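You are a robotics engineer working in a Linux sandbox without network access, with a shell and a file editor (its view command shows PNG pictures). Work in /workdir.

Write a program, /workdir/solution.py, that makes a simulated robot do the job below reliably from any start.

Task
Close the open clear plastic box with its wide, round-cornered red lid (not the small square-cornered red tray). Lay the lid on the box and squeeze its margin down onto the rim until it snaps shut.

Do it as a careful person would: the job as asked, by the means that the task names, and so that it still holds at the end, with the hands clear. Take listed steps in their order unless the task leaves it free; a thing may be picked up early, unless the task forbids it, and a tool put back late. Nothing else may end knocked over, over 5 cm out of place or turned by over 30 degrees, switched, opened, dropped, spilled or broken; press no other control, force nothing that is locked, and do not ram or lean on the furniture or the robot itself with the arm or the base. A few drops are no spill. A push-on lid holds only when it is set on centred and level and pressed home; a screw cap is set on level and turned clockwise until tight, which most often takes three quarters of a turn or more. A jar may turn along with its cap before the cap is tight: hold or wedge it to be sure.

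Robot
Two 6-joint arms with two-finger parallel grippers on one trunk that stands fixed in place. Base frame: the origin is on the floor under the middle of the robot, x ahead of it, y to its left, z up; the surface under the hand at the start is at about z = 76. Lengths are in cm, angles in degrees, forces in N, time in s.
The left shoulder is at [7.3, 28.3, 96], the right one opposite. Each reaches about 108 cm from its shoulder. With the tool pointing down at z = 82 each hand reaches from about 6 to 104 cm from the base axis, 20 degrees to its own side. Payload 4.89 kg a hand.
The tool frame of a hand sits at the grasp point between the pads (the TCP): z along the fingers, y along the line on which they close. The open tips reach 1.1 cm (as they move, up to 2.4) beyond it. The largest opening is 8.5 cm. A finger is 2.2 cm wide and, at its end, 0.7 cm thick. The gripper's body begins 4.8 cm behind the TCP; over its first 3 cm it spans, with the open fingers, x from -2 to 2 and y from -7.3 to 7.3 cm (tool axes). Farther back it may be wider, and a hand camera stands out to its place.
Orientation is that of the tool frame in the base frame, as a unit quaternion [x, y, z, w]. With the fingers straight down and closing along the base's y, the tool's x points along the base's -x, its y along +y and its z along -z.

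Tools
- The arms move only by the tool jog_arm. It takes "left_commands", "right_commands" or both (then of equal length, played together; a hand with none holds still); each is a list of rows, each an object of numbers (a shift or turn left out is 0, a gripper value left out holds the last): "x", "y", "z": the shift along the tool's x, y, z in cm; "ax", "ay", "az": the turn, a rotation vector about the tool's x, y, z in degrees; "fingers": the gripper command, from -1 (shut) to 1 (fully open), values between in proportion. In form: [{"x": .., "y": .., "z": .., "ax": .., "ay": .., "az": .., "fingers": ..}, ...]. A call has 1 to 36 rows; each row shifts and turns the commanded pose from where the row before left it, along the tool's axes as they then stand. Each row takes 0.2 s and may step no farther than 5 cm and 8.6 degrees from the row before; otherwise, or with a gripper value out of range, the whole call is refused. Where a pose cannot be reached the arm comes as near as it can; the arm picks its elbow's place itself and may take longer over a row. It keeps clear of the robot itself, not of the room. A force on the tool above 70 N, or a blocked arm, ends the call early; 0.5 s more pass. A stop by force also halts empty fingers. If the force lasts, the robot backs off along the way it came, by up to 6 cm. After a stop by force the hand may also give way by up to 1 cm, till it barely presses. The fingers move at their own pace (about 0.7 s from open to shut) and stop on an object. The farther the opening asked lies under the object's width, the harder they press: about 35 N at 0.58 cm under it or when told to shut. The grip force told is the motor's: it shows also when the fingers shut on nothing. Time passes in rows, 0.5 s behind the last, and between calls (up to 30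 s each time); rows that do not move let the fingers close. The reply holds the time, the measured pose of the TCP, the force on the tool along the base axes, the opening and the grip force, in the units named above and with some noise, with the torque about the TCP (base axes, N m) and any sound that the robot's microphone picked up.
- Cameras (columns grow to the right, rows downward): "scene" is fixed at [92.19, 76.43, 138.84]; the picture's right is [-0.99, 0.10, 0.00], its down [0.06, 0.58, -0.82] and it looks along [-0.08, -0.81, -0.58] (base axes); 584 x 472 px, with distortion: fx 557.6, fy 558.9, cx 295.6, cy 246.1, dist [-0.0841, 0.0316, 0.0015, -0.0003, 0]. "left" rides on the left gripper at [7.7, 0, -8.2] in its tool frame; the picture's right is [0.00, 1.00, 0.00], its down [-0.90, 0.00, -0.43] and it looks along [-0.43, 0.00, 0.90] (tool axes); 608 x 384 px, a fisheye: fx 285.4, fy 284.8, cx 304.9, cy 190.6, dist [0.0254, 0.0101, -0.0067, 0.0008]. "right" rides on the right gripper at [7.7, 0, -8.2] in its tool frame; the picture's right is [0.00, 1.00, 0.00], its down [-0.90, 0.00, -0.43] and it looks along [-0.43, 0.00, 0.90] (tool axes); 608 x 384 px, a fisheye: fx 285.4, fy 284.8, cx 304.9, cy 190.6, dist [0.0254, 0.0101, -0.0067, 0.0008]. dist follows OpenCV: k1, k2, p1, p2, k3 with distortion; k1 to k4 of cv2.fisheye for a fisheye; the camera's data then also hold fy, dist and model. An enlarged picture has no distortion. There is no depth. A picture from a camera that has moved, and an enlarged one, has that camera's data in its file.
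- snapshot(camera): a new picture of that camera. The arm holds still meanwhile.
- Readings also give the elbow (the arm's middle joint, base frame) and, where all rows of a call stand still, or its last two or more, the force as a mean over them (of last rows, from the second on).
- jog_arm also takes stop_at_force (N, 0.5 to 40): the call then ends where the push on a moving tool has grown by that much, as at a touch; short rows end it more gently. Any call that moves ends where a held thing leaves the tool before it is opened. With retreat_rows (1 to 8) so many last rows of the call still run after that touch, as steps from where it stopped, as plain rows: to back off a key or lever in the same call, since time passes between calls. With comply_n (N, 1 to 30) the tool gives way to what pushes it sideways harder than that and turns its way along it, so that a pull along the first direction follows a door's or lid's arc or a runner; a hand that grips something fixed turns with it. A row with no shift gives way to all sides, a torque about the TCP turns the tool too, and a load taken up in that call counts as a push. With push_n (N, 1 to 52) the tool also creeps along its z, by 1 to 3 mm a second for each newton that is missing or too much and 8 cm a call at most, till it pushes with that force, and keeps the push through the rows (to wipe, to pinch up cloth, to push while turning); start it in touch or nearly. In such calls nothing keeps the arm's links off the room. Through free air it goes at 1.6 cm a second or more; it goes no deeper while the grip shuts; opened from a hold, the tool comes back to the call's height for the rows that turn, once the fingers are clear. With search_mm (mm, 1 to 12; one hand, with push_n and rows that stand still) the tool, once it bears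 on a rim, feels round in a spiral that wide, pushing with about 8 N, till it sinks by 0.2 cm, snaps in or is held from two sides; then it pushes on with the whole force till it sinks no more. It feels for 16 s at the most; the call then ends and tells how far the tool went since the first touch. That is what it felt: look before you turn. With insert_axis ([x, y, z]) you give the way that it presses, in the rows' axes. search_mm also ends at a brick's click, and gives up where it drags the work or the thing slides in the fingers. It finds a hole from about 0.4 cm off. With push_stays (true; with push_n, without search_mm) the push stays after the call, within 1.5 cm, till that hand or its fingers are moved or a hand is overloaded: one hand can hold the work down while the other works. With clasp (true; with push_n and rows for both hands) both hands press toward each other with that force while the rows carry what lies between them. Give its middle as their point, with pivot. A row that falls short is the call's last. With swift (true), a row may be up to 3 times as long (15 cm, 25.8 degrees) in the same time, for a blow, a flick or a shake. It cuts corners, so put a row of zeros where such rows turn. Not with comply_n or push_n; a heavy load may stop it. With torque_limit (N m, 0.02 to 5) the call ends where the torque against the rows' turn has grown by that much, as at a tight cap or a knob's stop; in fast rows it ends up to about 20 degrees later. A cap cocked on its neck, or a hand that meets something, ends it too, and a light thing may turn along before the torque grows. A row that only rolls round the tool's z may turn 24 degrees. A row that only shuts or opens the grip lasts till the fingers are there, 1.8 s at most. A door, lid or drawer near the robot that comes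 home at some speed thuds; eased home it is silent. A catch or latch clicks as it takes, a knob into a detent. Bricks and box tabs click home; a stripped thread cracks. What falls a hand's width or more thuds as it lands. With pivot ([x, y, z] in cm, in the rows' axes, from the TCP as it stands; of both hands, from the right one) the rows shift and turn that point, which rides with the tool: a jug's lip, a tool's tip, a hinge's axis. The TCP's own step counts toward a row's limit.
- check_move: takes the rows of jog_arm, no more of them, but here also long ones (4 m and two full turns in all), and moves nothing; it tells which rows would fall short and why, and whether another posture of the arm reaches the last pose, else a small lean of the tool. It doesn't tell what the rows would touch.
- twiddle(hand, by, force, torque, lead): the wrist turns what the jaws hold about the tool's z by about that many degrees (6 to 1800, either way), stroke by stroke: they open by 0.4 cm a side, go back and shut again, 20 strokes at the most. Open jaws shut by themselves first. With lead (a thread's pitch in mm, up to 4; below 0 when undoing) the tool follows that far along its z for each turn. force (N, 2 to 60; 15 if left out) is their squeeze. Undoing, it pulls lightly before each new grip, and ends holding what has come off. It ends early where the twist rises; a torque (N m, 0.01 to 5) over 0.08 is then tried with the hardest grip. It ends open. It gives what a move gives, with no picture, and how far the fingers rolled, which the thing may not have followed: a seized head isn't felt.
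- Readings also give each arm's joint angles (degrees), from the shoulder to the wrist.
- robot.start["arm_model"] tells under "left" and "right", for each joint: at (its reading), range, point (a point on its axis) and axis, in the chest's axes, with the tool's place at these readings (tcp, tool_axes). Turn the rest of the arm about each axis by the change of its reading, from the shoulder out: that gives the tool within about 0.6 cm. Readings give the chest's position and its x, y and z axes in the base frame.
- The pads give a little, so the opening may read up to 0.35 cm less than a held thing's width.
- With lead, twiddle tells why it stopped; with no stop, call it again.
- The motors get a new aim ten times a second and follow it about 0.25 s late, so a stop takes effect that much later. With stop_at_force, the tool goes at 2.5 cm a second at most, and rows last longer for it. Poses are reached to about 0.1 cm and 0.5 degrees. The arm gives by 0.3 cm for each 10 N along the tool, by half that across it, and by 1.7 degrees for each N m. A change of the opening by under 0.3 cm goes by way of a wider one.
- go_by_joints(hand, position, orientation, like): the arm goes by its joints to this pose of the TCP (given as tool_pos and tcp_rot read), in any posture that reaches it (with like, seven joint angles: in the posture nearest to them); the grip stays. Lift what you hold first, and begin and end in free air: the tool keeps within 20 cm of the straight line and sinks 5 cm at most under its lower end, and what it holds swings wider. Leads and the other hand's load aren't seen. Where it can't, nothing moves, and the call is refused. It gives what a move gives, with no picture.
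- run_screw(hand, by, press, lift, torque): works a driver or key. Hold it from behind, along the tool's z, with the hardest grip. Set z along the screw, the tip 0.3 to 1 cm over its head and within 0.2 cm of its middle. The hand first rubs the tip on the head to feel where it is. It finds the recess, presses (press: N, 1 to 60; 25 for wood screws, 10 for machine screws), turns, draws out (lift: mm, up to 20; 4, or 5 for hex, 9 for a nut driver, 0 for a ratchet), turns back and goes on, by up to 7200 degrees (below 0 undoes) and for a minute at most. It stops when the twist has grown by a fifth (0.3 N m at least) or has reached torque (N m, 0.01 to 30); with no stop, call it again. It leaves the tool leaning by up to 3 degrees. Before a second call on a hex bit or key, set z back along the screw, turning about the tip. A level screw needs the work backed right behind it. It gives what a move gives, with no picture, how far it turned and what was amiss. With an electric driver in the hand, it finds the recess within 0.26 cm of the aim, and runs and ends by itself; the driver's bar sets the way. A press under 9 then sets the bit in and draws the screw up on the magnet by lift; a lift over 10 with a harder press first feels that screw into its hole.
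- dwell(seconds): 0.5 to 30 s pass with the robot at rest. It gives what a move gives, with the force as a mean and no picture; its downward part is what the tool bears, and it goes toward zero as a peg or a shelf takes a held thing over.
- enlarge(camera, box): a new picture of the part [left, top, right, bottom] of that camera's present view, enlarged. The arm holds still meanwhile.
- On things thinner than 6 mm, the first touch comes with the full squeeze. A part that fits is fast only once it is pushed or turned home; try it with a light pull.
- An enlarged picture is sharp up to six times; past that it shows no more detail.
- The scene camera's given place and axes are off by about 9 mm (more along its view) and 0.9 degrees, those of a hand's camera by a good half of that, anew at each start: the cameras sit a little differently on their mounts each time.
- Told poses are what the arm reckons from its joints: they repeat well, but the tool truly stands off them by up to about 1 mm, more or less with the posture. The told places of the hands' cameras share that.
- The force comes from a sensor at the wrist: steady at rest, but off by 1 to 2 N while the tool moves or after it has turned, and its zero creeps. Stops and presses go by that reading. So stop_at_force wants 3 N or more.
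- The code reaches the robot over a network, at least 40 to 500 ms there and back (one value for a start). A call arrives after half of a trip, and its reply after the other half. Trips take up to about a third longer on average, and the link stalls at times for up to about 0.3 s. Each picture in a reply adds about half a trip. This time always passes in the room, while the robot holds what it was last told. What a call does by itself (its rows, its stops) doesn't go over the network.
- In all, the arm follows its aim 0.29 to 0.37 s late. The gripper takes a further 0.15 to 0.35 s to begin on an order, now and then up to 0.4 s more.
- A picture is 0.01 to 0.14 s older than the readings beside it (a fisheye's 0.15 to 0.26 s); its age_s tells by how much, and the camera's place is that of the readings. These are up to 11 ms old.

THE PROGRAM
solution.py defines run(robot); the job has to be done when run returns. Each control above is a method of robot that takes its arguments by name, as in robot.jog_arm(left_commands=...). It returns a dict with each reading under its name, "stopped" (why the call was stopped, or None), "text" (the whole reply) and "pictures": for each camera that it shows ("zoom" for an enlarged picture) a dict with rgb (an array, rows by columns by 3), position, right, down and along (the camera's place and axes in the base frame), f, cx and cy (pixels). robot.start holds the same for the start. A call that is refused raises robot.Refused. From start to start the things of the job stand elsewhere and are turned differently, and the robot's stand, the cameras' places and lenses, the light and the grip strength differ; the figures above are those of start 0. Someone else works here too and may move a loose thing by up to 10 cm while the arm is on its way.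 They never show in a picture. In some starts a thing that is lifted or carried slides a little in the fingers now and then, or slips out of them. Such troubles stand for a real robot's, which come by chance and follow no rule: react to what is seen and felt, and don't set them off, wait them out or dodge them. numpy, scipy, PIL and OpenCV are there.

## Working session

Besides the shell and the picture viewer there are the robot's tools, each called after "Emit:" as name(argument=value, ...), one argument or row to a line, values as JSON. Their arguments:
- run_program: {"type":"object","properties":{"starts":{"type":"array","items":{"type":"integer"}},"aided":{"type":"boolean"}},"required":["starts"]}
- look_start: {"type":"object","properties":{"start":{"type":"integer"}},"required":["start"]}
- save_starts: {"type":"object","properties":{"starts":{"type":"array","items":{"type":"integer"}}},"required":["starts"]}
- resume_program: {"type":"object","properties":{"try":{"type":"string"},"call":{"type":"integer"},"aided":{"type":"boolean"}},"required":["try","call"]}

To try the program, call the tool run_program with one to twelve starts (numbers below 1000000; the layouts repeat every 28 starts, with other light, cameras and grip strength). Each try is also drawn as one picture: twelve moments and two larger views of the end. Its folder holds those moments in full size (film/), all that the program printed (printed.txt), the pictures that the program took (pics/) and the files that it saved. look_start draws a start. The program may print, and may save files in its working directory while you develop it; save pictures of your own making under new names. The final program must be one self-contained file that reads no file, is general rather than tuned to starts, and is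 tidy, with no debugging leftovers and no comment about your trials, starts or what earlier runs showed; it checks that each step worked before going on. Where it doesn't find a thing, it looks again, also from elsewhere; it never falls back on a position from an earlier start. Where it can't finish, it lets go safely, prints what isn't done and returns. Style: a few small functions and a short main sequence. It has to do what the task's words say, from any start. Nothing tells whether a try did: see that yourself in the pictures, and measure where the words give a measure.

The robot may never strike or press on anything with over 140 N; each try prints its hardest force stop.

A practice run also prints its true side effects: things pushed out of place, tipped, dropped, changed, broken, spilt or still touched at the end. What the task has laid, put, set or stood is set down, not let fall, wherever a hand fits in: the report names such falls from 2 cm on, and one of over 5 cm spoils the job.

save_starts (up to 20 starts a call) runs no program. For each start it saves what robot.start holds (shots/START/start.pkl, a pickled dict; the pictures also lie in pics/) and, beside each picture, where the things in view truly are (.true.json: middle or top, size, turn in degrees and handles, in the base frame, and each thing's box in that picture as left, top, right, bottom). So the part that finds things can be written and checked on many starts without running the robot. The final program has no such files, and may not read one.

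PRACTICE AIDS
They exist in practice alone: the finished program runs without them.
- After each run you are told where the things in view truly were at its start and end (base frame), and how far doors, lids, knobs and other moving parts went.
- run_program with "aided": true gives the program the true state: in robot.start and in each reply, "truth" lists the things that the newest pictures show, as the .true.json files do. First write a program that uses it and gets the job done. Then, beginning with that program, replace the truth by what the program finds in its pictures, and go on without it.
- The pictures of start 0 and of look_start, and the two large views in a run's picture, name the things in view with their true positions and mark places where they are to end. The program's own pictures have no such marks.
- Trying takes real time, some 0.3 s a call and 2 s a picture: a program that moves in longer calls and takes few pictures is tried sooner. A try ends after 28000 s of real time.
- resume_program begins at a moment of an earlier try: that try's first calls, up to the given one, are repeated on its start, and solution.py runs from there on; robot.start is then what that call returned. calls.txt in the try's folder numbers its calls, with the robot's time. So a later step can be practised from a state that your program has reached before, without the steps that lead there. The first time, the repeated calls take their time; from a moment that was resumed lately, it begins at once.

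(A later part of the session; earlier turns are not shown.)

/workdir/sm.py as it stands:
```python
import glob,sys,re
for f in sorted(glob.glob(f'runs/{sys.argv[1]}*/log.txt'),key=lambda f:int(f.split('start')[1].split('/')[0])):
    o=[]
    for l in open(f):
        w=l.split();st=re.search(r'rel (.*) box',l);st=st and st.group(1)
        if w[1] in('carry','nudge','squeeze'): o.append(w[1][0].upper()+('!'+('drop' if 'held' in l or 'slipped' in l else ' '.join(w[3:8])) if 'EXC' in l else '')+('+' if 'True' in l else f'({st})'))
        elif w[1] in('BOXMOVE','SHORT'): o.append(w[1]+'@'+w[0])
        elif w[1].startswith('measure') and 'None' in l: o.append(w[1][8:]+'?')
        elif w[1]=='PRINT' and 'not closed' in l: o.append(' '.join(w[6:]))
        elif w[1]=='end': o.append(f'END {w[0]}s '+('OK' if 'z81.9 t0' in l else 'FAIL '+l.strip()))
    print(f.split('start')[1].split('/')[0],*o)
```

Emit:
run_program(
  starts=[15,39,54,110,114,116,117,118,120,122,124,128],
  aided=true,
)

```text
start 15: the program ran to its end; ended at 113 s after 61 calls; force stops 0; side effects: none; picture: runs/040_start15/film.png
truly, at the start (base frame, cm): lidded plastic box middle [104.4, 13.6, 79.0], turned 130.0 degrees; brass hex nut middle [69.3, -36.8, 78.5], turned -133.0 degrees; M8 thread gauge middle [69.3, -36.8, 77.7], turned -133.0 degrees; lid middle [81.3, -7.8, 77.8], turned -135.0 degrees; flat digital scale tare button middle [79.1, -28.9, 77.9], slid to -0.0 (shut 0.0, open 0.2); M6 thread gauge middle [63.6, -42.4, 77.7], turned -136.0 degrees
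truly, at the end (base frame, cm): lidded plastic box middle [104.7, 13.3, 79.0], turned 131.0 degrees; thin hex bolt middle [56.1, -50.0, 77.8], turned -135.0 degrees; thick hex bolt middle [51.4, -54.7, 78.2], turned -135.0 degrees; beech bolt stand middle [53.7, -52.3, 77.2], turned -135.0 degrees; M6 thread gauge middle [63.6, -42.4, 77.7], turned -136.0 degrees; marker pen middle [62.2, -55.2, 76.9], turned -127.0 degrees; M8 thread gauge middle [69.3, -36.8, 77.7], turned -133.0 degrees
truly, parts that move: flat digital scale tare button slides from 0 (shut) to 2 (open) mm: -0 at the start, -0 to -0 on the way, -0 at the end

start 39: the program ran to its end; ended at 342 s after 151 calls; force stops 0; side effects: none; picture: runs/040_start39/film.png
truly, at the start (base frame, cm): lidded plastic box middle [107.8, 24.7, 79.0], turned 27.0 degrees; brass hex nut middle [69.3, -36.8, 78.5], turned -133.0 degrees; flat digital scale tare button middle [79.1, -28.9, 77.9], slid to -0.0 (shut 0.0, open 0.2); M8 thread gauge middle [69.3, -36.8, 77.7], turned -133.0 degrees; lid middle [81.3, -7.8, 77.8], turned -135.0 degrees; M6 thread gauge middle [63.6, -42.4, 77.7], turned -136.0 degrees; flat digital scale middle [89.1, -31.1, 76.9], turned -135.0 degrees; thin hex bolt middle [56.1, -50.0, 77.8], turned -135.0 degrees
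truly, at the end (base frame, cm): lidded plastic box middle [108.4, 25.0, 79.0], turned 27.0 degrees; thick hex bolt middle [51.4, -54.7, 78.2], turned -135.0 degrees; beech bolt stand middle [53.7, -52.3, 77.2], turned -135.0 degrees; M6 thread gauge middle [63.6, -42.4, 77.7], turned -136.0 degrees; marker pen middle [62.2, -55.1, 76.9], turned -127.0 degrees; M8 thread gauge middle [69.3, -36.8, 77.7], turned -133.0 degrees; bench sponge middle [80.6, -48.1, 77.6]
truly, parts that move: flat digital scale tare button slides from 0 (shut) to 2 (open) mm: -0 at the start, -0 to -0 on the way, -0 at the end

start 54: the program ran to its end; ended at 140 s after 63 calls; force stops 0; side effects: none; picture: runs/040_start54/film.png
truly, at the start (base frame, cm): lidded plastic box middle [74.4, 28.2, 79.0], turned 54.0 degrees; lid middle [78.0, -33.0, 77.8], turned -90.0 degrees; thin hex bolt middle [86.6, 30.8, 76.8], turned -12.0 degrees; black hex nut middle [87.0, 26.7, 76.7], turned -70.0 degrees; undersize washer middle [86.9, 22.8, 76.5], turned -90.0 degrees; blue goods tray middle [89.0, 27.0, 77.1], turned -90.0 degrees; long hex bolt middle [91.0, 31.0, 76.9], turned 10.0 degrees; pen middle [87.5, 45.0, 76.5], turned -94.0 degrees; large washer middle [91.0, 23.0, 76.5], turned -90.0 degrees; clear lot key middle [97.5, 36.9, 80.4], slid to -0.0 (shut 0.0, open 0.4); add to lot key middle [97.5, 42.3, 80.4], slid to -0.0 (shut 0.0, open 0.4)
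truly, at the end (base frame, cm): lidded plastic box middle [74.8, 28.7, 79.0], turned 53.0 degrees; lid middle [74.8, 28.7, 81.9], turned -127.0 degrees
truly, parts that move: clear lot key slides from 0 (shut) to 4 (open) mm: -0 at the start, -0 to -0 on the way, -0 at the end; add to lot key slides from 0 (shut) to 4 (open) mm: -0 at the start, -0 to -0 on the way, -0 at the end; flat digital scale tare button slides from 0 (shut) to 2 (open) mm: -0 at the start, -0 to -0 on the way, -0 at the end; field knob turns from -35 (shut) to 35 (open) degrees: -35 at the start, -35 to -35 on the way, -35 at the end; measure key slides from 0 (shut) to 4 (open) mm: -0 at the start, -0 to -0 on the way, -0 at the end; top lamp switch turns from -22 (shut) to 22 (open) degrees: 22 at the start, 22 to 22 on the way, 22 at the end; back light switch turns from -22 (shut) to 22 (open) degrees: 22 at the start, 22 to 22 on the way, 22 at the end; count key slides from 0 (shut) to 4 (open) mm: -0 at the start, -0 to -0 on the way, -0 at the end

start 110: the program ran to its end; ended at 176 s after 88 calls; force stops 0; side effects: none; picture: runs/040_start110/film.png
truly, at the start (base frame, cm): lidded plastic box middle [74.4, 28.2, 79.0], turned 54.0 degrees; lid middle [78.0, -33.0, 77.8], turned -90.0 degrees; thin hex bolt middle [86.6, 30.8, 76.8], turned -12.0 degrees; black hex nut middle [87.0, 26.7, 76.7], turned -70.0 degrees; undersize washer middle [86.9, 22.8, 76.5], turned -90.0 degrees
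truly, at the end (base frame, cm): lidded plastic box middle [74.8, 28.7, 79.0], turned 53.0 degrees; lid middle [74.8, 28.7, 81.9], turned -127.0 degrees
truly, parts that move: flat digital scale tare button slides from 0 (shut) to 2 (open) mm: -0 at the start, -0 to -0 on the way, -0 at the end; clear lot key slides from 0 (shut) to 4 (open) mm: -0 at the start, -0 to -0 on the way, -0 at the end; add to lot key slides from 0 (shut) to 4 (open) mm: -0 at the start, -0 to -0 on the way, -0 at the end; field knob turns from -35 (shut) to 35 (open) degrees: -35 at the start, -35 to -35 on the way, -35 at the end; top lamp switch turns from -22 (shut) to 22 (open) degrees: 22 at the start, 22 to 22 on the way, 22 at the end; measure key slides from 0 (shut) to 4 (open) mm: -0 at the start, -0 to -0 on the way, -0 at the end; back light switch turns from -22 (shut) to 22 (open) degrees: 22 at the start, 22 to 22 on the way, 22 at the end; count key slides from 0 (shut) to 4 (open) mm: -0 at the start, -0 to -0 on the way, -0 at the end

start 114: the program ran to its end; ended at 115 s after 61 calls; force stops 0; side effects: none; picture: runs/040_start114/film.png
truly, at the start (base frame, cm): lidded plastic box middle [95.8, 31.2, 79.0], turned 42.0 degrees; brass hex nut middle [69.3, -29.7, 78.5], turned -133.0 degrees; lid middle [81.3, -0.7, 77.8], turned -135.0 degrees; M8 thread gauge middle [69.3, -29.7, 77.7], turned -133.0 degrees; flat digital scale tare button middle [79.1, -21.8, 77.9], slid to -0.0 (shut 0.0, open 0.2); M6 thread gauge middle [63.6, -35.3, 77.7], turned -136.0 degrees
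truly, at the end (base frame, cm): lidded plastic box middle [96.0, 31.4, 79.0], turned 42.0 degrees; thick hex bolt middle [51.4, -47.6, 78.2], turned -135.0 degrees; thin hex bolt middle [56.1, -42.9, 77.8], turned -135.0 degrees; beech bolt stand middle [53.7, -45.2, 77.2], turned -135.0 degrees; marker pen middle [62.2, -48.1, 76.9], turned -127.0 degrees; M6 thread gauge middle [63.6, -35.3, 77.7], turned -136.0 degrees; M8 thread gauge middle [69.3, -29.7, 77.7], turned -133.0 degrees; white lens cloth middle [68.0, -64.9, 76.1], its own corners [[64.2, -57.4, 76.1], [64.3, -57.6, 76.2], [76.0, -66.8, 76.2], [75.9, -66.6, 76.1]], 54% lying open; bench sponge middle [80.6, -41.0, 77.6]
truly, parts that move: flat digital scale tare button slides from 0 (shut) to 2 (open) mm: -0 at the start, -0 to -0 on the way, -0 at the end

start 116: the program ran to its end; ended at 104 s after 49 calls; force stops 0; side effects: none; picture: runs/040_start116/film.png
truly, at the start (base frame, cm): lidded plastic box middle [87.9, 15.6, 79.0], turned -168.0 degrees; brass hex nut middle [69.3, -36.8, 78.5], turned -133.0 degrees; M8 thread gauge middle [69.3, -36.8, 77.7], turned -133.0 degrees; M6 thread gauge middle [63.6, -42.4, 77.7], turned -136.0 degrees; flat digital scale tare button middle [79.1, -28.9, 77.9], slid to -0.0 (shut 0.0, open 0.2); thin hex bolt middle [56.1, -50.0, 77.8], turned -135.0 degrees; lid middle [81.3, -7.8, 77.8], turned -135.0 degrees
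truly, at the end (base frame, cm): lidded plastic box middle [87.9, 15.6, 79.0], turned -168.0 degrees; thin hex bolt middle [56.1, -50.0, 77.8], turned -135.0 degrees; thick hex bolt middle [51.4, -54.7, 78.2], turned -135.0 degrees; beech bolt stand middle [53.7, -52.3, 77.2], turned -135.0 degrees; M6 thread gauge middle [63.6, -42.4, 77.7], turned -136.0 degrees; marker pen middle [62.2, -55.2, 76.9], turned -127.0 degrees; brass hex nut middle [69.3, -36.8, 78.5], turned -133.0 degrees; M8 thread gauge middle [69.3, -36.8, 77.7], turned -133.0 degrees
truly, parts that move: flat digital scale tare button slides from 0 (shut) to 2 (open) mm: -0 at the start, -0 to -0 on the way, -0 at the end

start 117: the program ran to its end; ended at 154 s after 84 calls; force stops 0; side effects: none; picture: runs/040_start117/film.png
truly, at the start (base frame, cm): lidded plastic box middle [91.5, 19.4, 79.0], turned 166.0 degrees; brass hex nut middle [69.3, -36.8, 78.5], turned -133.0 degrees; lid middle [81.3, -7.8, 77.8], turned -135.0 degrees; M8 thread gauge middle [69.3, -36.8, 77.7], turned -133.0 degrees; flat digital scale tare button middle [79.1, -28.9, 77.9], slid to -0.0 (shut 0.0, open 0.2); M6 thread gauge middle [63.6, -42.4, 77.7], turned -136.0 degrees; thin hex bolt middle [56.1, -50.0, 77.8], turned -135.0 degrees
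truly, at the end (base frame, cm): lidded plastic box middle [92.1, 19.2, 79.0], turned 165.0 degrees; thick hex bolt middle [51.4, -54.7, 78.2], turned -135.0 degrees; beech bolt stand middle [53.7, -52.3, 77.2], turned -135.0 degrees; M6 thread gauge middle [63.6, -42.4, 77.7], turned -136.0 degrees; brass hex nut middle [69.3, -36.8, 78.5], turned -133.0 degrees; marker pen middle [62.2, -55.2, 76.9], turned -127.0 degrees; M8 thread gauge middle [69.3, -36.8, 77.7], turned -133.0 degrees; bench sponge middle [80.6, -48.1, 77.6]
truly, parts that move: flat digital scale tare button slides from 0 (shut) to 2 (open) mm: -0 at the start, -0 to -0 on the way, -0 at the end

start 118: the program ran to its end; ended at 120 s after 61 calls; force stops 0; side effects: none; picture: runs/040_start118/film.png
truly, at the start (base frame, cm): lidded plastic box middle [103.6, 27.4, 79.0], turned 151.0 degrees; brass hex nut middle [69.3, -36.8, 78.5], turned -133.0 degrees; lid middle [81.3, -7.8, 77.8], turned -135.0 degrees; M8 thread gauge middle [69.3, -36.8, 77.7], turned -133.0 degrees; flat digital scale tare button middle [79.1, -28.9, 77.9], slid to -0.0 (shut 0.0, open 0.2); M6 thread gauge middle [63.6, -42.4, 77.7], turned -136.0 degrees
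truly, at the end (base frame, cm): lidded plastic box middle [104.1, 27.2, 79.0], turned 151.0 degrees; thick hex bolt middle [51.4, -54.7, 78.2], turned -135.0 degrees; beech bolt stand middle [53.7, -52.3, 77.2], turned -135.0 degrees; M6 thread gauge middle [63.6, -42.4, 77.7], turned -136.0 degrees; brass hex nut middle [69.3, -36.8, 78.5], turned -133.0 degrees; marker pen middle [62.2, -55.1, 76.9], turned -127.0 degrees; M8 thread gauge middle [69.3, -36.8, 77.7], turned -133.0 degrees; bench sponge middle [80.6, -48.1, 77.6]
truly, parts that move: flat digital scale tare button slides from 0 (shut) to 2 (open) mm: -0 at the start, -0 to -0 on the way, -0 at the end

start 120: the program ran to its end; ended at 201 s after 103 calls; force stops 0; side effects: none; picture: runs/040_start120/film.png
truly, at the start (base frame, cm): lidded plastic box middle [96.2, 25.2, 79.0], turned -52.0 degrees; lid middle [84.9, -4.2, 77.8], turned -135.0 degrees; brass hex nut middle [72.8, -33.2, 78.5], turned -133.0 degrees; M8 thread gauge middle [72.8, -33.2, 77.7], turned -133.0 degrees; flat digital scale tare button middle [82.7, -25.4, 77.9], slid to -0.0 (shut 0.0, open 0.2); M6 thread gauge middle [67.2, -38.9, 77.7], turned -136.0 degrees
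truly, at the end (base frame, cm): lidded plastic box middle [96.5, 24.8, 79.0], turned -51.0 degrees; thick hex bolt middle [54.9, -51.1, 78.2], turned -135.0 degrees; thin hex bolt middle [59.6, -46.4, 77.8], turned -135.0 degrees; beech bolt stand middle [57.3, -48.8, 77.2], turned -135.0 degrees; M6 thread gauge middle [67.2, -38.9, 77.7], turned -136.0 degrees; marker pen middle [65.8, -51.6, 76.9], turned -127.0 degrees; brass hex nut middle [72.8, -33.2, 78.5], turned -133.0 degrees; M8 thread gauge middle [72.8, -33.2, 77.7], turned -133.0 degrees
truly, parts that move: flat digital scale tare button slides from 0 (shut) to 2 (open) mm: -0 at the start, -0 to -0 on the way, -0 at the end

start 122: the program ran to its end; ended at 133 s after 63 calls; force stops 0; side effects: none; picture: runs/040_start122/film.png
truly, at the start (base frame, cm): lidded plastic box middle [97.2, 10.2, 79.0], turned 113.0 degrees; brass hex nut middle [76.4, -36.8, 78.5], turned -133.0 degrees; M6 thread gauge middle [70.7, -42.4, 77.7], turned -136.0 degrees; M8 thread gauge middle [76.4, -36.8, 77.7], turned -133.0 degrees; thin hex bolt middle [63.2, -50.0, 77.8], turned -135.0 degrees; beech bolt stand middle [60.8, -52.3, 77.2], turned -135.0 degrees; thick hex bolt middle [58.5, -54.7, 78.2], turned -135.0 degrees; flat digital scale tare button middle [86.2, -28.9, 77.9], slid to -0.0 (shut 0.0, open 0.2); marker pen middle [69.3, -55.2, 76.9], turned -127.0 degrees; lid middle [88.4, -7.8, 77.8], turned -135.0 degrees
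truly, at the end (base frame, cm): lidded plastic box middle [97.3, 9.9, 79.0], turned 113.0 degrees; thick hex bolt middle [58.5, -54.7, 78.2], turned -135.0 degrees; beech bolt stand middle [60.8, -52.3, 77.2], turned -135.0 degrees; M6 thread gauge middle [70.7, -42.4, 77.7], turned -136.0 degrees; marker pen middle [69.3, -55.2, 76.9], turned -127.0 degrees; brass hex nut middle [76.4, -36.8, 78.5], turned -133.0 degrees; M8 thread gauge middle [76.4, -36.8, 77.7], turned -133.0 degrees
truly, parts that move: flat digital scale tare button slides from 0 (shut) to 2 (open) mm: -0 at the start, -0 to -0 on the way, -0 at the end; top tool pedestal drawer slides from 0 (shut) to 455 (open) mm: 0 at the start, 0 to 0 on the way, 0 at the end

start 124: the program ran to its end; ended at 152 s after 84 calls; force stops 0; side effects: none; picture: runs/040_start124/film.png
truly, at the start (base frame, cm): lidded plastic box middle [104.4, 33.3, 79.0], turned 161.0 degrees; lid middle [81.3, -0.7, 77.8], turned -135.0 degrees; brass hex nut middle [69.3, -29.7, 78.5], turned -133.0 degrees; M8 thread gauge middle [69.3, -29.7, 77.7], turned -133.0 degrees; flat digital scale tare button middle [79.1, -21.8, 77.9], slid to -0.0 (shut 0.0, open 0.2); M6 thread gauge middle [63.6, -35.3, 77.7], turned -136.0 degrees
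truly, at the end (base frame, cm): lidded plastic box middle [104.9, 33.1, 79.0], turned 162.0 degrees; thick hex bolt middle [51.4, -47.6, 78.2], turned -135.0 degrees; beech bolt stand middle [53.7, -45.2, 77.2], turned -135.0 degrees; marker pen middle [62.2, -48.1, 76.9], turned -127.0 degrees; M6 thread gauge middle [63.6, -35.3, 77.7], turned -136.0 degrees; M8 thread gauge middle [69.3, -29.7, 77.7], turned -133.0 degrees; white lens cloth middle [68.0, -64.9, 76.1], its own corners [[64.2, -57.4, 76.1], [64.3, -57.6, 76.2], [76.0, -66.8, 76.2], [75.9, -66.6, 76.1]], 54% lying open; bench sponge middle [80.6, -41.0, 77.6]
truly, parts that move: flat digital scale tare button slides from 0 (shut) to 2 (open) mm: -0 at the start, -0 to -0 on the way, -0 at the end

start 128: the program ran to its end; ended at 148 s after 77 calls; force stops 1, the hardest at 71 N; side effects: lot box was pushed out of place; picture: runs/040_start128/film.png
truly, at the start (base frame, cm): lidded plastic box middle [101.0, 19.9, 79.0], turned 131.0 degrees; brass hex nut middle [69.3, -29.7, 78.5], turned -133.0 degrees; M8 thread gauge middle [69.3, -29.7, 77.7], turned -133.0 degrees; M6 thread gauge middle [63.6, -35.4, 77.7], turned -136.0 degrees; thin hex bolt middle [56.1, -42.9, 77.8], turned -135.0 degrees; flat digital scale tare button middle [79.1, -21.8, 77.9], slid to -0.0 (shut 0.0, open 0.2); beech bolt stand middle [53.7, -45.3, 77.2], turned -135.0 degrees; thick hex bolt middle [51.4, -47.6, 78.2], turned -135.0 degrees; lid middle [81.3, -0.7, 77.8], turned -135.0 degrees; marker pen middle [62.2, -48.1, 76.9], turned -127.0 degrees
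truly, at the end (base frame, cm): lidded plastic box middle [81.8, -0.4, 79.0], turned 45.0 degrees; thick hex bolt middle [51.4, -47.6, 78.2], turned -135.0 degrees; thin hex bolt middle [56.1, -42.9, 77.8], turned -135.0 degrees; beech bolt stand middle [53.7, -45.3, 77.2], turned -135.0 degrees; marker pen middle [62.2, -48.1, 76.9], turned -127.0 degrees; M6 thread gauge middle [63.6, -35.4, 77.7], turned -136.0 degrees; brass hex nut middle [69.3, -29.7, 78.5], turned -133.0 degrees; M8 thread gauge middle [69.3, -29.7, 77.7], turned -133.0 degrees; white lens cloth middle [68.0, -64.9, 76.1], its own corners [[64.2, -57.4, 76.1], [64.3, -57.6, 76.2], [75.9, -66.8, 76.2], [75.9, -66.6, 76.1]], 54% lying open; bench sponge middle [80.6, -41.0, 77.6]
truly, parts that move: flat digital scale tare button slides from 0 (shut) to 2 (open) mm: -0 at the start, -0 to -0 on the way, -0 at the end
```

```bash
cd /workdir && python3 sm.py 040
```

```text
15 C(0.6 -0.0 1 z82.8 t7) N(-0.1 -0.1 1 z82.1 t0) S+ END 113s OK
39 box? box? box? C!drop(-25.9 -11.6 11 z77.8 t0) C!drop(-25.6 -11.5 10 z77.8 t0) C!drop(-24.8 -11.6 9 z77.8 t0) C(-0.4 -0.0 -1 z82.9 t7) N(0.0 0.0 0 z82.1 t0) S+ END 342s OK
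54 C(-0.5 0.4 1 z83.0 t10) N(0.1 0.1 0 z82.1 t0) S+ END 140s OK
110 C!drop(-40.6 -33.2 32 z77.8 t0) C!drop(-0.9 -0.0 0 z82.8 t7) N(0.1 0.1 0 z82.1 t0) S+ END 176s OK
114 C(-0.7 0.1 1 z83.0 t10) N(0.0 -0.0 0 z82.1 t0) S+ END 115s OK
116 box? box? box? box? box? SHORT@99 closed: the right hand fell short END 104s FAIL 104 end | rel 11.3 21.5 33 z77.8 t0 box 87.9 15.6 -168 t0
117 C!drop(0.9 12.7 16 z77.8 t0) C(0.7 -0.3 0 z83.2 t5) N(-0.0 0.1 0 z82.1 t0) S+ END 154s OK
118 C(0.5 0.1 1 z82.8 t7) N(-0.1 0.1 0 z82.1 t0) S+ END 120s OK
120 C!drop(-1.0 2.3 7 z83.0 t15) C(15.9 -27.3 -83 z77.8 t0) C(-1.0 -0.2 0 z83.0 t10) N(0.1 -0.1 0 z82.1 t0) S+ END 201s OK
122 C(1.1 -0.2 0 z83.2 t5) N(-0.1 0.0 0 z82.1 t0) S+ END 132s OK
124 C!drop(8.8 32.5 53 z77.8 t0) C(0.5 -0.0 0 z82.8 t7) N(-0.0 0.1 0 z82.1 t0) S+ END 152s OK
128 C(0.6 0.3 -1 z83.0 t10) N(-0.1 -0.0 0 z82.1 t0) S+ BOXMOVE@128 SHORT@128 C!the left hand fell short(0.1 0.4 0 z82.3 t7) END 148s OK
```

```bash
cd /workdir && ls && wc -l parts/*.py && cat parts/a_geom.py parts/b_arm.py
```

```text
__pycache__
carry.py
dev.py
ed.py
lay.py
lg.py
lib0.py
mk.sh
mkds.py
mont.py
my
old
parts
pics
pr.sh
rp.py
runs
shots
sm.py
solution.py
st.py
start0
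t1.py
t10.py
t11.py
t12.py
t2.py
t3.py
t4.py
t5.py
t6.py
t7.py
t8.py
t9.py
vis.py
   99 parts/a_geom.py
  106 parts/b_arm.py
   60 parts/c_cam.py
   55 parts/d_lid.py
   31 parts/e_box.py
   37 parts/f_find.py
  110 parts/g_work.py
   69 parts/h_main.py
   46 parts/x_capture.py
   42 parts/x_capture2.py
   25 parts/x_collect.py
   24 parts/x_grips.py
   53 parts/x_log.py
   35 parts/x_nudge.py
   12 parts/x_pinch.py
   18 parts/x_press.py
   46 parts/x_var.py
  868 total
"""Close the clear plastic box with its red lid. Lengths are in cm, angles in degrees, forces in N.

The lid is wider than the jaws, so it is pinched by its raised margin. It is laid on the box a little short,
nudged forward until it drops round the rim, and squeezed down on both margins until it snaps.
"""
from itertools import product

import cv2
import numpy as np
from scipy.ndimage import gaussian_filter, map_coordinates
from scipy.optimize import least_squares, minimize
from scipy.spatial.transform import Rotation

DESK = 76.0
RIM_Z = DESK + 5.75                     # middle of the bead round the box's mouth
LYING_Z = DESK + 1.85                   # middle of the lid as it stands on its tabs on the desk
SEATED_Z = DESK + 6.1                   # middle of the lid as it sits round the rim
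RECESS = 0.45                           # floor of the lid's recess, above the lid's middle
STRETCH = 80.0                          # upper arm and forearm, short of straight
FLIP = np.diag([-1.0, 1, -1, 1])        # hand frame (z up the fingers, x ahead) <-> tool frame
LEANS = range(0, 49, 3)                 # how far a hand may lean back to gain reach
HAND_SHAPE = np.array([*product((-1.3, 1.3), (-3.5, 0, 3.5), [1.5]), *product((-2, 2), (-5.5, 0, 5.5), [5]),
                       *product((-9.8, -5.6), (-2.2, 2.2), [8.5])])
inv = np.linalg.inv


class Failed(Exception):
    """A step didn't work and may be tried again."""


class Missing(Exception):
    """The job can't be finished."""


# ---------------------------------------------------------------- geometry

def frame(x=0.0, y=0.0, z=0.0, lean_x=0.0, lean_y=0.0, yaw=0.0):
    """A 4 x 4 pose: turned by yaw about z, then leant about a level axis."""
    pose = np.eye(4)
    lean = Rotation.from_rotvec([lean_x, lean_y, 0], degrees=True)
    pose[:3, :3] = (lean * Rotation.from_euler("z", yaw, degrees=True)).as_matrix()
    pose[:3, 3] = x, y, z
    return pose


def figures(pose):
    """The six arguments of frame() that give this pose."""
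    x, y, z, w = Rotation.from_matrix(pose[:3, :3]).as_quat()
    lean = Rotation.from_quat([x, y, z, w]) * Rotation.from_quat([0, 0, -z, w])
    return np.r_[pose[:3, 3], lean.as_rotvec(degrees=True)[:2], wrap(2 * bearing((w, z)))]


def wrap(angle):
    return (angle + 180) % 360 - 180


def bearing(vector):
    return np.degrees(np.arctan2(vector[1], vector[0]))


def unit(angle):
    return np.array([np.cos(np.radians(angle)), np.sin(np.radians(angle))]).T


def tilt(pose):
    return np.degrees(np.arccos(min(pose[2, 2], 1)))


def apart(a, b):
    return np.linalg.norm(a[:3, 3] - b[:3, 3])


def raised(pose, height):
    return frame(z=height) @ pose


def level(pose, z):
    return frame(*pose[:2, 3], z, yaw=figures(pose)[5])


def placed(pose, points):
    return points @ pose[:3, :3].T + pose[:3, 3]


def ring(length, width, radius, z, count):
    """Evenly spaced points on a rectangle with round corners, and their outward bearings."""
    angles = np.concatenate([np.linspace(a, a + 90, 16) for a in (0, 90, 180, 270)])
    corners = np.repeat([[1, 1], [-1, 1], [-1, -1], [1, -1]], 16, 0) * (np.array([length, width]) / 2 - radius)
    line = np.vstack([[length / 2, 0], corners + radius * unit(angles), [length / 2, 0]])
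    way = np.r_[0, np.cumsum(np.linalg.norm(np.diff(line, axis=0), axis=1))]
    x, y, out = (np.interp(np.arange(count) * way[-1] / count, way, v) for v in (*line.T, np.r_[0, angles, 360]))
    return np.c_[x, y, np.full(count, z)], out


RIM, RIM_OUT = ring(15.55, 8.35, 2.4, 0, 240)
LID_FACE = np.vstack([ring(16.5 - 2 * inset, 9.5 - 2 * inset, 1.5, 0, 60)[0] for inset in (0.3, 1, 3)])
LID_SHAPE = np.vstack([ring(16.78 - 2 * inset, 9.74 - 2 * inset, 2.95 - inset, z, 90)[0]
                       for inset, z in ((0, -0.88), (0, 0.38), (0.15, 0.72), (0.5, 0.85))])


# ---------------------------------------------------------------- the arms

class Arm:
    def __init__(self, robot, name):
        self.robot, self.name, self.reply = robot, name, robot.start
        self.base = np.add(robot.start["chest position"], robot.start["arm_model"][name]["point"][0])
        self.mount = np.zeros(3)        # how far its camera sits off the told place
        self.other = None

    def read(self, what):
        return np.array(self.reply[f"{self.name}_{what}"], float)

    @property
    def pose(self):
        tool = frame(*self.read("tool_pos"))
        tool[:3, :3] = Rotation.from_quat(self.read("tcp_rot")).as_matrix()
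        return tool @ FLIP

    def outward(self, pose):
        return bearing(pose[:3, 3] - self.base)

    def roll(self, pose):
        """About how far the wrist is rolled from its middle at this pose."""
        return wrap(figures(pose)[5] - self.outward(pose))

    def excess(self, pose):
        """How far this pose lies beyond the arm's stretch."""
        wrist = placed(pose, np.array([0, 0, 24.2])) - self.base
        lean = bearing((pose[2, 2], -pose[:2, 2] @ unit(self.outward(pose))))
        ahead = np.sqrt(max(wrist[:2] @ wrist[:2] - 13.3 ** 2, 0))
        return np.linalg.norm([ahead, wrist[2]] - 10 * unit(lean)) - STRETCH

    def reaches(self, pose):
        return self.excess(pose) < -1 and abs(self.roll(pose)) < 150

    def drawn_in(self, pose):
        return frame(*(-max(self.excess(pose), 0) * unit(self.outward(pose)))) @ pose

    def way(self, start, end, step, held):
        """Hand poses that take what is held along a straight line, without rolling the wrist past its stop."""
        a, b = figures(start @ held), figures(end @ held)
        swing = self.outward(end) + self.roll(end) - self.outward(start) - self.roll(start)
        b[5] = a[5] + swing + wrap(b[5] - a[5] - swing)
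        count = int(max(np.linalg.norm((b - a)[:3]) / step, np.linalg.norm((b - a)[3:] / [4, 4, 8]))) + 1
        return [self.drawn_in(frame(*values) @ inv(held)) for values in np.linspace(a, b, count + 1)]

    def rows(self, start, end, step, held=np.eye(4)):
        way = self.way(start, end, step, held)
        steps = [FLIP @ inv(a) @ b @ FLIP for a, b in zip(way, way[1:])]
        return [dict(zip(("x", "y", "z", "ax", "ay", "az"),
                         np.r_[s[:3, 3], Rotation.from_matrix(s[:3, :3]).as_rotvec(degrees=True)].tolist()))
                for s in steps]

    def jog(self, rows, **options):
        for first in range(0, len(rows), 36):
            self.reply = self.robot.jog_arm(**{f"{self.name}_commands": rows[first:first + 36]}, **options)
            if self.reply["stopped"]:
                break
        return self.reply["stopped"]

    def move(self, *poses, step=4.0, held=np.eye(4)):
        way = [self.pose, *poses]
        stopped = self.jog([row for a, b in zip(way, way[1:]) for row in self.rows(a, b, step, held)])
        if stopped or apart(self.pose, poses[-1]) > 1:
            raise Failed(stopped or f"the {self.name} hand fell short")

    def feel(self, pose, force):
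        """Creep toward the pose; tell whether something met the hand with that force."""
        return bool(self.jog(self.rows(self.pose, pose, 0.15), stop_at_force=force))

    def fingers(self, gap):
        self.jog([{"fingers": gap / 4.25 - 1}, {}])
        return self.read("finger_gap")

    def travel(self, *poses):
        """Draw the hand up clear of the work, then go through the poses."""
        self.move(self.pose @ frame(z=max(DESK + 15 - self.pose[2, 3], 0) / self.pose[2, 2]), *poses)

    def park(self):
        rest = frame(*(self.base + [42, 0, 12]))
        if apart(self.pose, rest) > 1:
            self.travel(rest)

    def go(self, *poses):
        self.other.park()
        self.travel(*poses)

    def aim(self, thing, roll, distance):
        """Point the hand's camera at the thing, as upright as the reach allows."""
        out = self.outward(thing)
        poses = [frame(*thing[:3, 3], *(lean * unit(out - 90)), out + roll) @ frame(2.8, 0, distance)
                 for lean in range(0, 60, 4)]
        self.go(next(filter(self.reaches, poses), poses[-1]))

    def glance(self, thing):
        self.aim(thing, np.clip(self.roll(self.pose), -80, 80), 26)
        return self.robot.snapshot(camera=self.name)["pictures"][self.name]

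    def close_views(self, thing):
        pictures = []
        for roll in (-80, 0, 80) if self.roll(self.pose) < 0 else (80, 0, -80):
            self.aim(thing, roll, 20)
            pictures.append(self.robot.enlarge(camera=self.name, box=[185, 0, 425, 235])["pictures"]["zoom"])
        return pictures
```

```bash
cd /workdir && cat parts/c_cam.py parts/d_lid.py parts/e_box.py parts/f_find.py
```

```text
# ---------------------------------------------------------------- pictures

def camera_pose(picture):
    pose = frame(*picture["position"])
    pose[:3, :3] = np.array([picture["right"], picture["down"], picture["along"]]).T
    return pose


def project(picture, points, mount):
    """Pixels at which points show; mount corrects the camera's told place."""
    local = placed(inv(camera_pose(picture)), points) - mount
    flat = local[..., :2] / np.maximum(local[..., 2:], 1e-3)
    radius = np.maximum(np.linalg.norm(flat, axis=-1, keepdims=True), 1e-9)
    if picture.get("model") == "fisheye":
        angle = np.arctan(radius)
        flat = flat / radius * angle * np.polyval([*picture["dist"][::-1], 1], angle ** 2)
    elif "dist" in picture:
        flat = flat * np.polyval([*picture["dist"][1::-1], 1], np.minimum(radius ** 2, 1))
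    return flat * [picture["f"], picture.get("fy", picture["f"])] + [picture["cx"], picture["cy"]]


class Square:
    """A level square round a place, in cells, onto which pictures are mapped."""

    def __init__(self, place, half, cell, mount=np.zeros(3)):
        self.corner, self.size, self.cell, self.mount = place[:3, 3] - [half, half, 0], 2 * half, cell, mount

    def view(self, picture):
        steps = np.arange(0, self.size, self.cell)
        grid = np.stack(np.meshgrid(steps, steps, 0), -1)[:, :, 0] + self.corner
        smooth = cv2.GaussianBlur(picture["rgb"].astype(np.float32), (0, 0), 0.6)
        return cv2.remap(smooth, project(picture, grid, self.mount).astype(np.float32), None, cv2.INTER_LINEAR)

    def matches(self, field, points, weights):
        """Poses at which the weighted points gather most of a complex field, best first, with their scores."""
        reach = int(9.5 / self.cell)

        def cells(x, y, yaw):
            return placed(frame(x, y, yaw=yaw), points).T[1::-1] / self.cell

        def scores(yaw):
            pattern = np.zeros((2 * reach + 1,) * 2, complex)
            np.add.at(pattern, tuple(cells(0, 0, yaw).round().astype(int) + reach), weights(yaw))
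            layers = (np.dstack([a.real, a.imag]).astype(np.float32) for a in (field, pattern))
            return cv2.matchTemplate(*layers, cv2.TM_CCORR)

        def misfit(values):
            return -np.mean(map_coordinates(field, cells(*values), order=1) / weights(values[2])).real

        maps = [scores(yaw) for yaw in range(0, 180, 3)]
        best, turn = np.max(maps, 0), 3 * np.argmax(maps, 0)
        for _ in range(3):
            column, row = cv2.minMaxLoc(best)[3]
            cv2.circle(best, (column, row), reach, -1, -1)
            first = np.array([(column + reach) * self.cell, (row + reach) * self.cell, turn[row, column]])
            simplex = first + np.eye(4, 3) * [self.cell, self.cell, 1]
            fit = minimize(misfit, first, method="Nelder-Mead", options={"initial_simplex": simplex, "xatol": 0.01})
            yield frame(*(self.corner + [*fit.x[:2], 0]), yaw=fit.x[2]), -fit.fun


# ---------------------------------------------------------------- seeing the lid

def red_outlines(image):
    red, green, blue = cv2.split(cv2.GaussianBlur(image.astype(np.float32), (0, 0), 0.8))
    mask = (red - green > 0.25 * (red + green) + 3) & (abs(green - blue) < 0.45 * (red - green))
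    return cv2.findContours(mask.astype(np.uint8), cv2.RETR_EXTERNAL, cv2.CHAIN_APPROX_NONE)[0]


def spot_lid(square, picture):
    """The place of the largest red patch, if it is large enough to be the lid."""
    view = square.view(picture)
    red = cv2.drawContours(np.zeros(view.shape[:2]), red_outlines(view), -1, 1, -1)
    lid, score = next(square.matches(gaussian_filter(red, 0.5 / square.cell), LID_FACE, lambda yaw: 1))
    return [lid] if score > 0.55 else []


def outside_lid(picture, pixels, lid, mount):
    """How far pixels lie outside the outline that the lid would show at this pose, in cm."""
    points = project(picture, placed(lid, LID_SHAPE), mount)
    hull = points[cv2.convexHull(points.astype(np.float32), returnPoints=False)[:, 0]]
    normals = unit(bearing((np.roll(hull, -1, 0) - hull).T) - 90)
    distances = (pixels @ normals.T - (hull * normals).sum(1)).max(1)
    return distances * apart(camera_pose(picture), lid) / picture["f"]


def edge_pixels(picture):
    """Points on the edge of the largest red patch, but for those on the picture's own edge."""
    pixels = max(red_outlines(picture["rgb"]), key=cv2.contourArea, default=np.zeros((0, 1, 2)))[::7, 0]
    return pixels[((pixels > 2) & (pixels < np.subtract(picture["rgb"].shape[1::-1], 3))).all(1)]


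def measure_lid(arm, rough):
    """The lid's pose from its outline in close views. At first sight it lies flat, which gauges the camera."""
    views = [(picture, edge_pixels(picture)) for picture in arm.close_views(rough)]
    if min(len(pixels) for _, pixels in views) < 50:
        return None

    def unpack(values):
        if arm.mount.any():
            return rough @ frame(*values), arm.mount
        return rough @ frame(*values[:2], LYING_Z - rough[2, 3], yaw=values[5]), values[2:5]

    def misfit(values):
        return np.concatenate([outside_lid(*view, *unpack(values)) for view in views])

    for lean in ((0, 0), (35, 0), (-35, 0), (0, 20), (0, -20)) if arm.mount.any() else [(0, 0)]:
        values = np.r_[0, 0, 0, lean, 0]
        for slack in (0.5, 0.15, 0.05):
            values = least_squares(misfit, values, loss="cauchy", f_scale=slack, x_scale="jac", ftol=1e-4).x
        if np.mean(abs(misfit(values)) < 0.08) > 0.5:
            lid, arm.mount = unpack(values)
            return lid
    return None


# ---------------------------------------------------------------- seeing the box

def ridges(view, cell, clutter):
    """Thin bright lines clear of opaque things, as complex numbers whose angle is twice the normal's."""
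    view, width = np.log(view + 20), max(0.17 / cell, 1)
    xx, xy, yy, x, y = (gaussian_filter(view.mean(2), width, order, truncate=6)
                        for order in ((0, 2), (1, 1), (2, 0), (0, 1), (1, 0)))
    patch = np.ones((int(0.75 / cell) * 2 + 1,) * 2)
    calm = cv2.morphologyEx(cv2.morphologyEx(view, cv2.MORPH_OPEN, patch), cv2.MORPH_GRADIENT, patch).max(2) < clutter
    line = yy - xx - 2j * xy
    height = np.maximum(np.minimum(-xx - yy, abs(line)) - 0.3 * np.hypot(x, y) / width, 0)
    noise = np.median(np.r_[abs(line[view[..., 0] > 3]), 1])
    return calm * line / (abs(line) + 1e-9) * height / (height + noise + 1e-9)


def rims(square, pictures, clutter):
    field = np.mean([ridges(square.view(picture), square.cell, clutter) for picture in pictures], 0)
    return square.matches(field, RIM, lambda yaw: np.exp(2j * np.radians(RIM_OUT + yaw)))


def spot_box(square, picture):
    """Places where a faint bright ring may be the box's rim."""
    return [pose for pose, score in rims(square, [picture], 0.3) if score > 0.15]


def measure_box(arm, rough):
    """The rim's pose, if close views from several sides agree on it."""
    box, score = next(rims(Square(rough, 14, 0.1, arm.mount), arm.close_views(rough), 1.0))
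    return box if score > 0.4 else None


# ---------------------------------------------------------------- finding things

def overview(robot, spot, height):
    return spot(Square(frame(70, 0, height), 70, 0.25), robot.snapshot(camera="scene")["pictures"]["scene"])


def places_to_look(robot, spot, height, last_seen):
    yield from last_seen
    yield from overview(robot, spot, height)
    yield from (frame(*(radius * unit(angle)), height) for radius in (95, 70) for angle in (0, 18, -18))


def find(arm, name, spot, measure, height, last_seen):
    for place in places_to_look(arm.robot, spot, height, last_seen):
        for rough in spot(Square(place, 26, 0.16, arm.mount), arm.glance(place)):
            pose = measure(arm, rough)
            if pose is not None:
                return pose
    raise Missing(f"the {name} can't be found")


def lies_at(lid, z):
    """Whether the lid is level at that height."""
    return abs(placed(lid, RIM)[:, 2] - z).max() < 0.6


def find_lid(arm, *last_seen):
    lid = find(arm, "lid", spot_lid, measure_lid, LYING_Z, last_seen)
    return level(lid, LYING_Z) if lies_at(lid, LYING_Z) else lid


def find_box(arm, *last_seen):
    """Where the lid has to sit on the box, with x pointing away from the arm."""
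    seat = raised(find(arm, "box", spot_box, measure_box, RIM_Z, last_seen), SEATED_Z - RIM_Z)
    return seat if abs(arm.roll(seat)) < 90 else seat @ frame(yaw=180)
```

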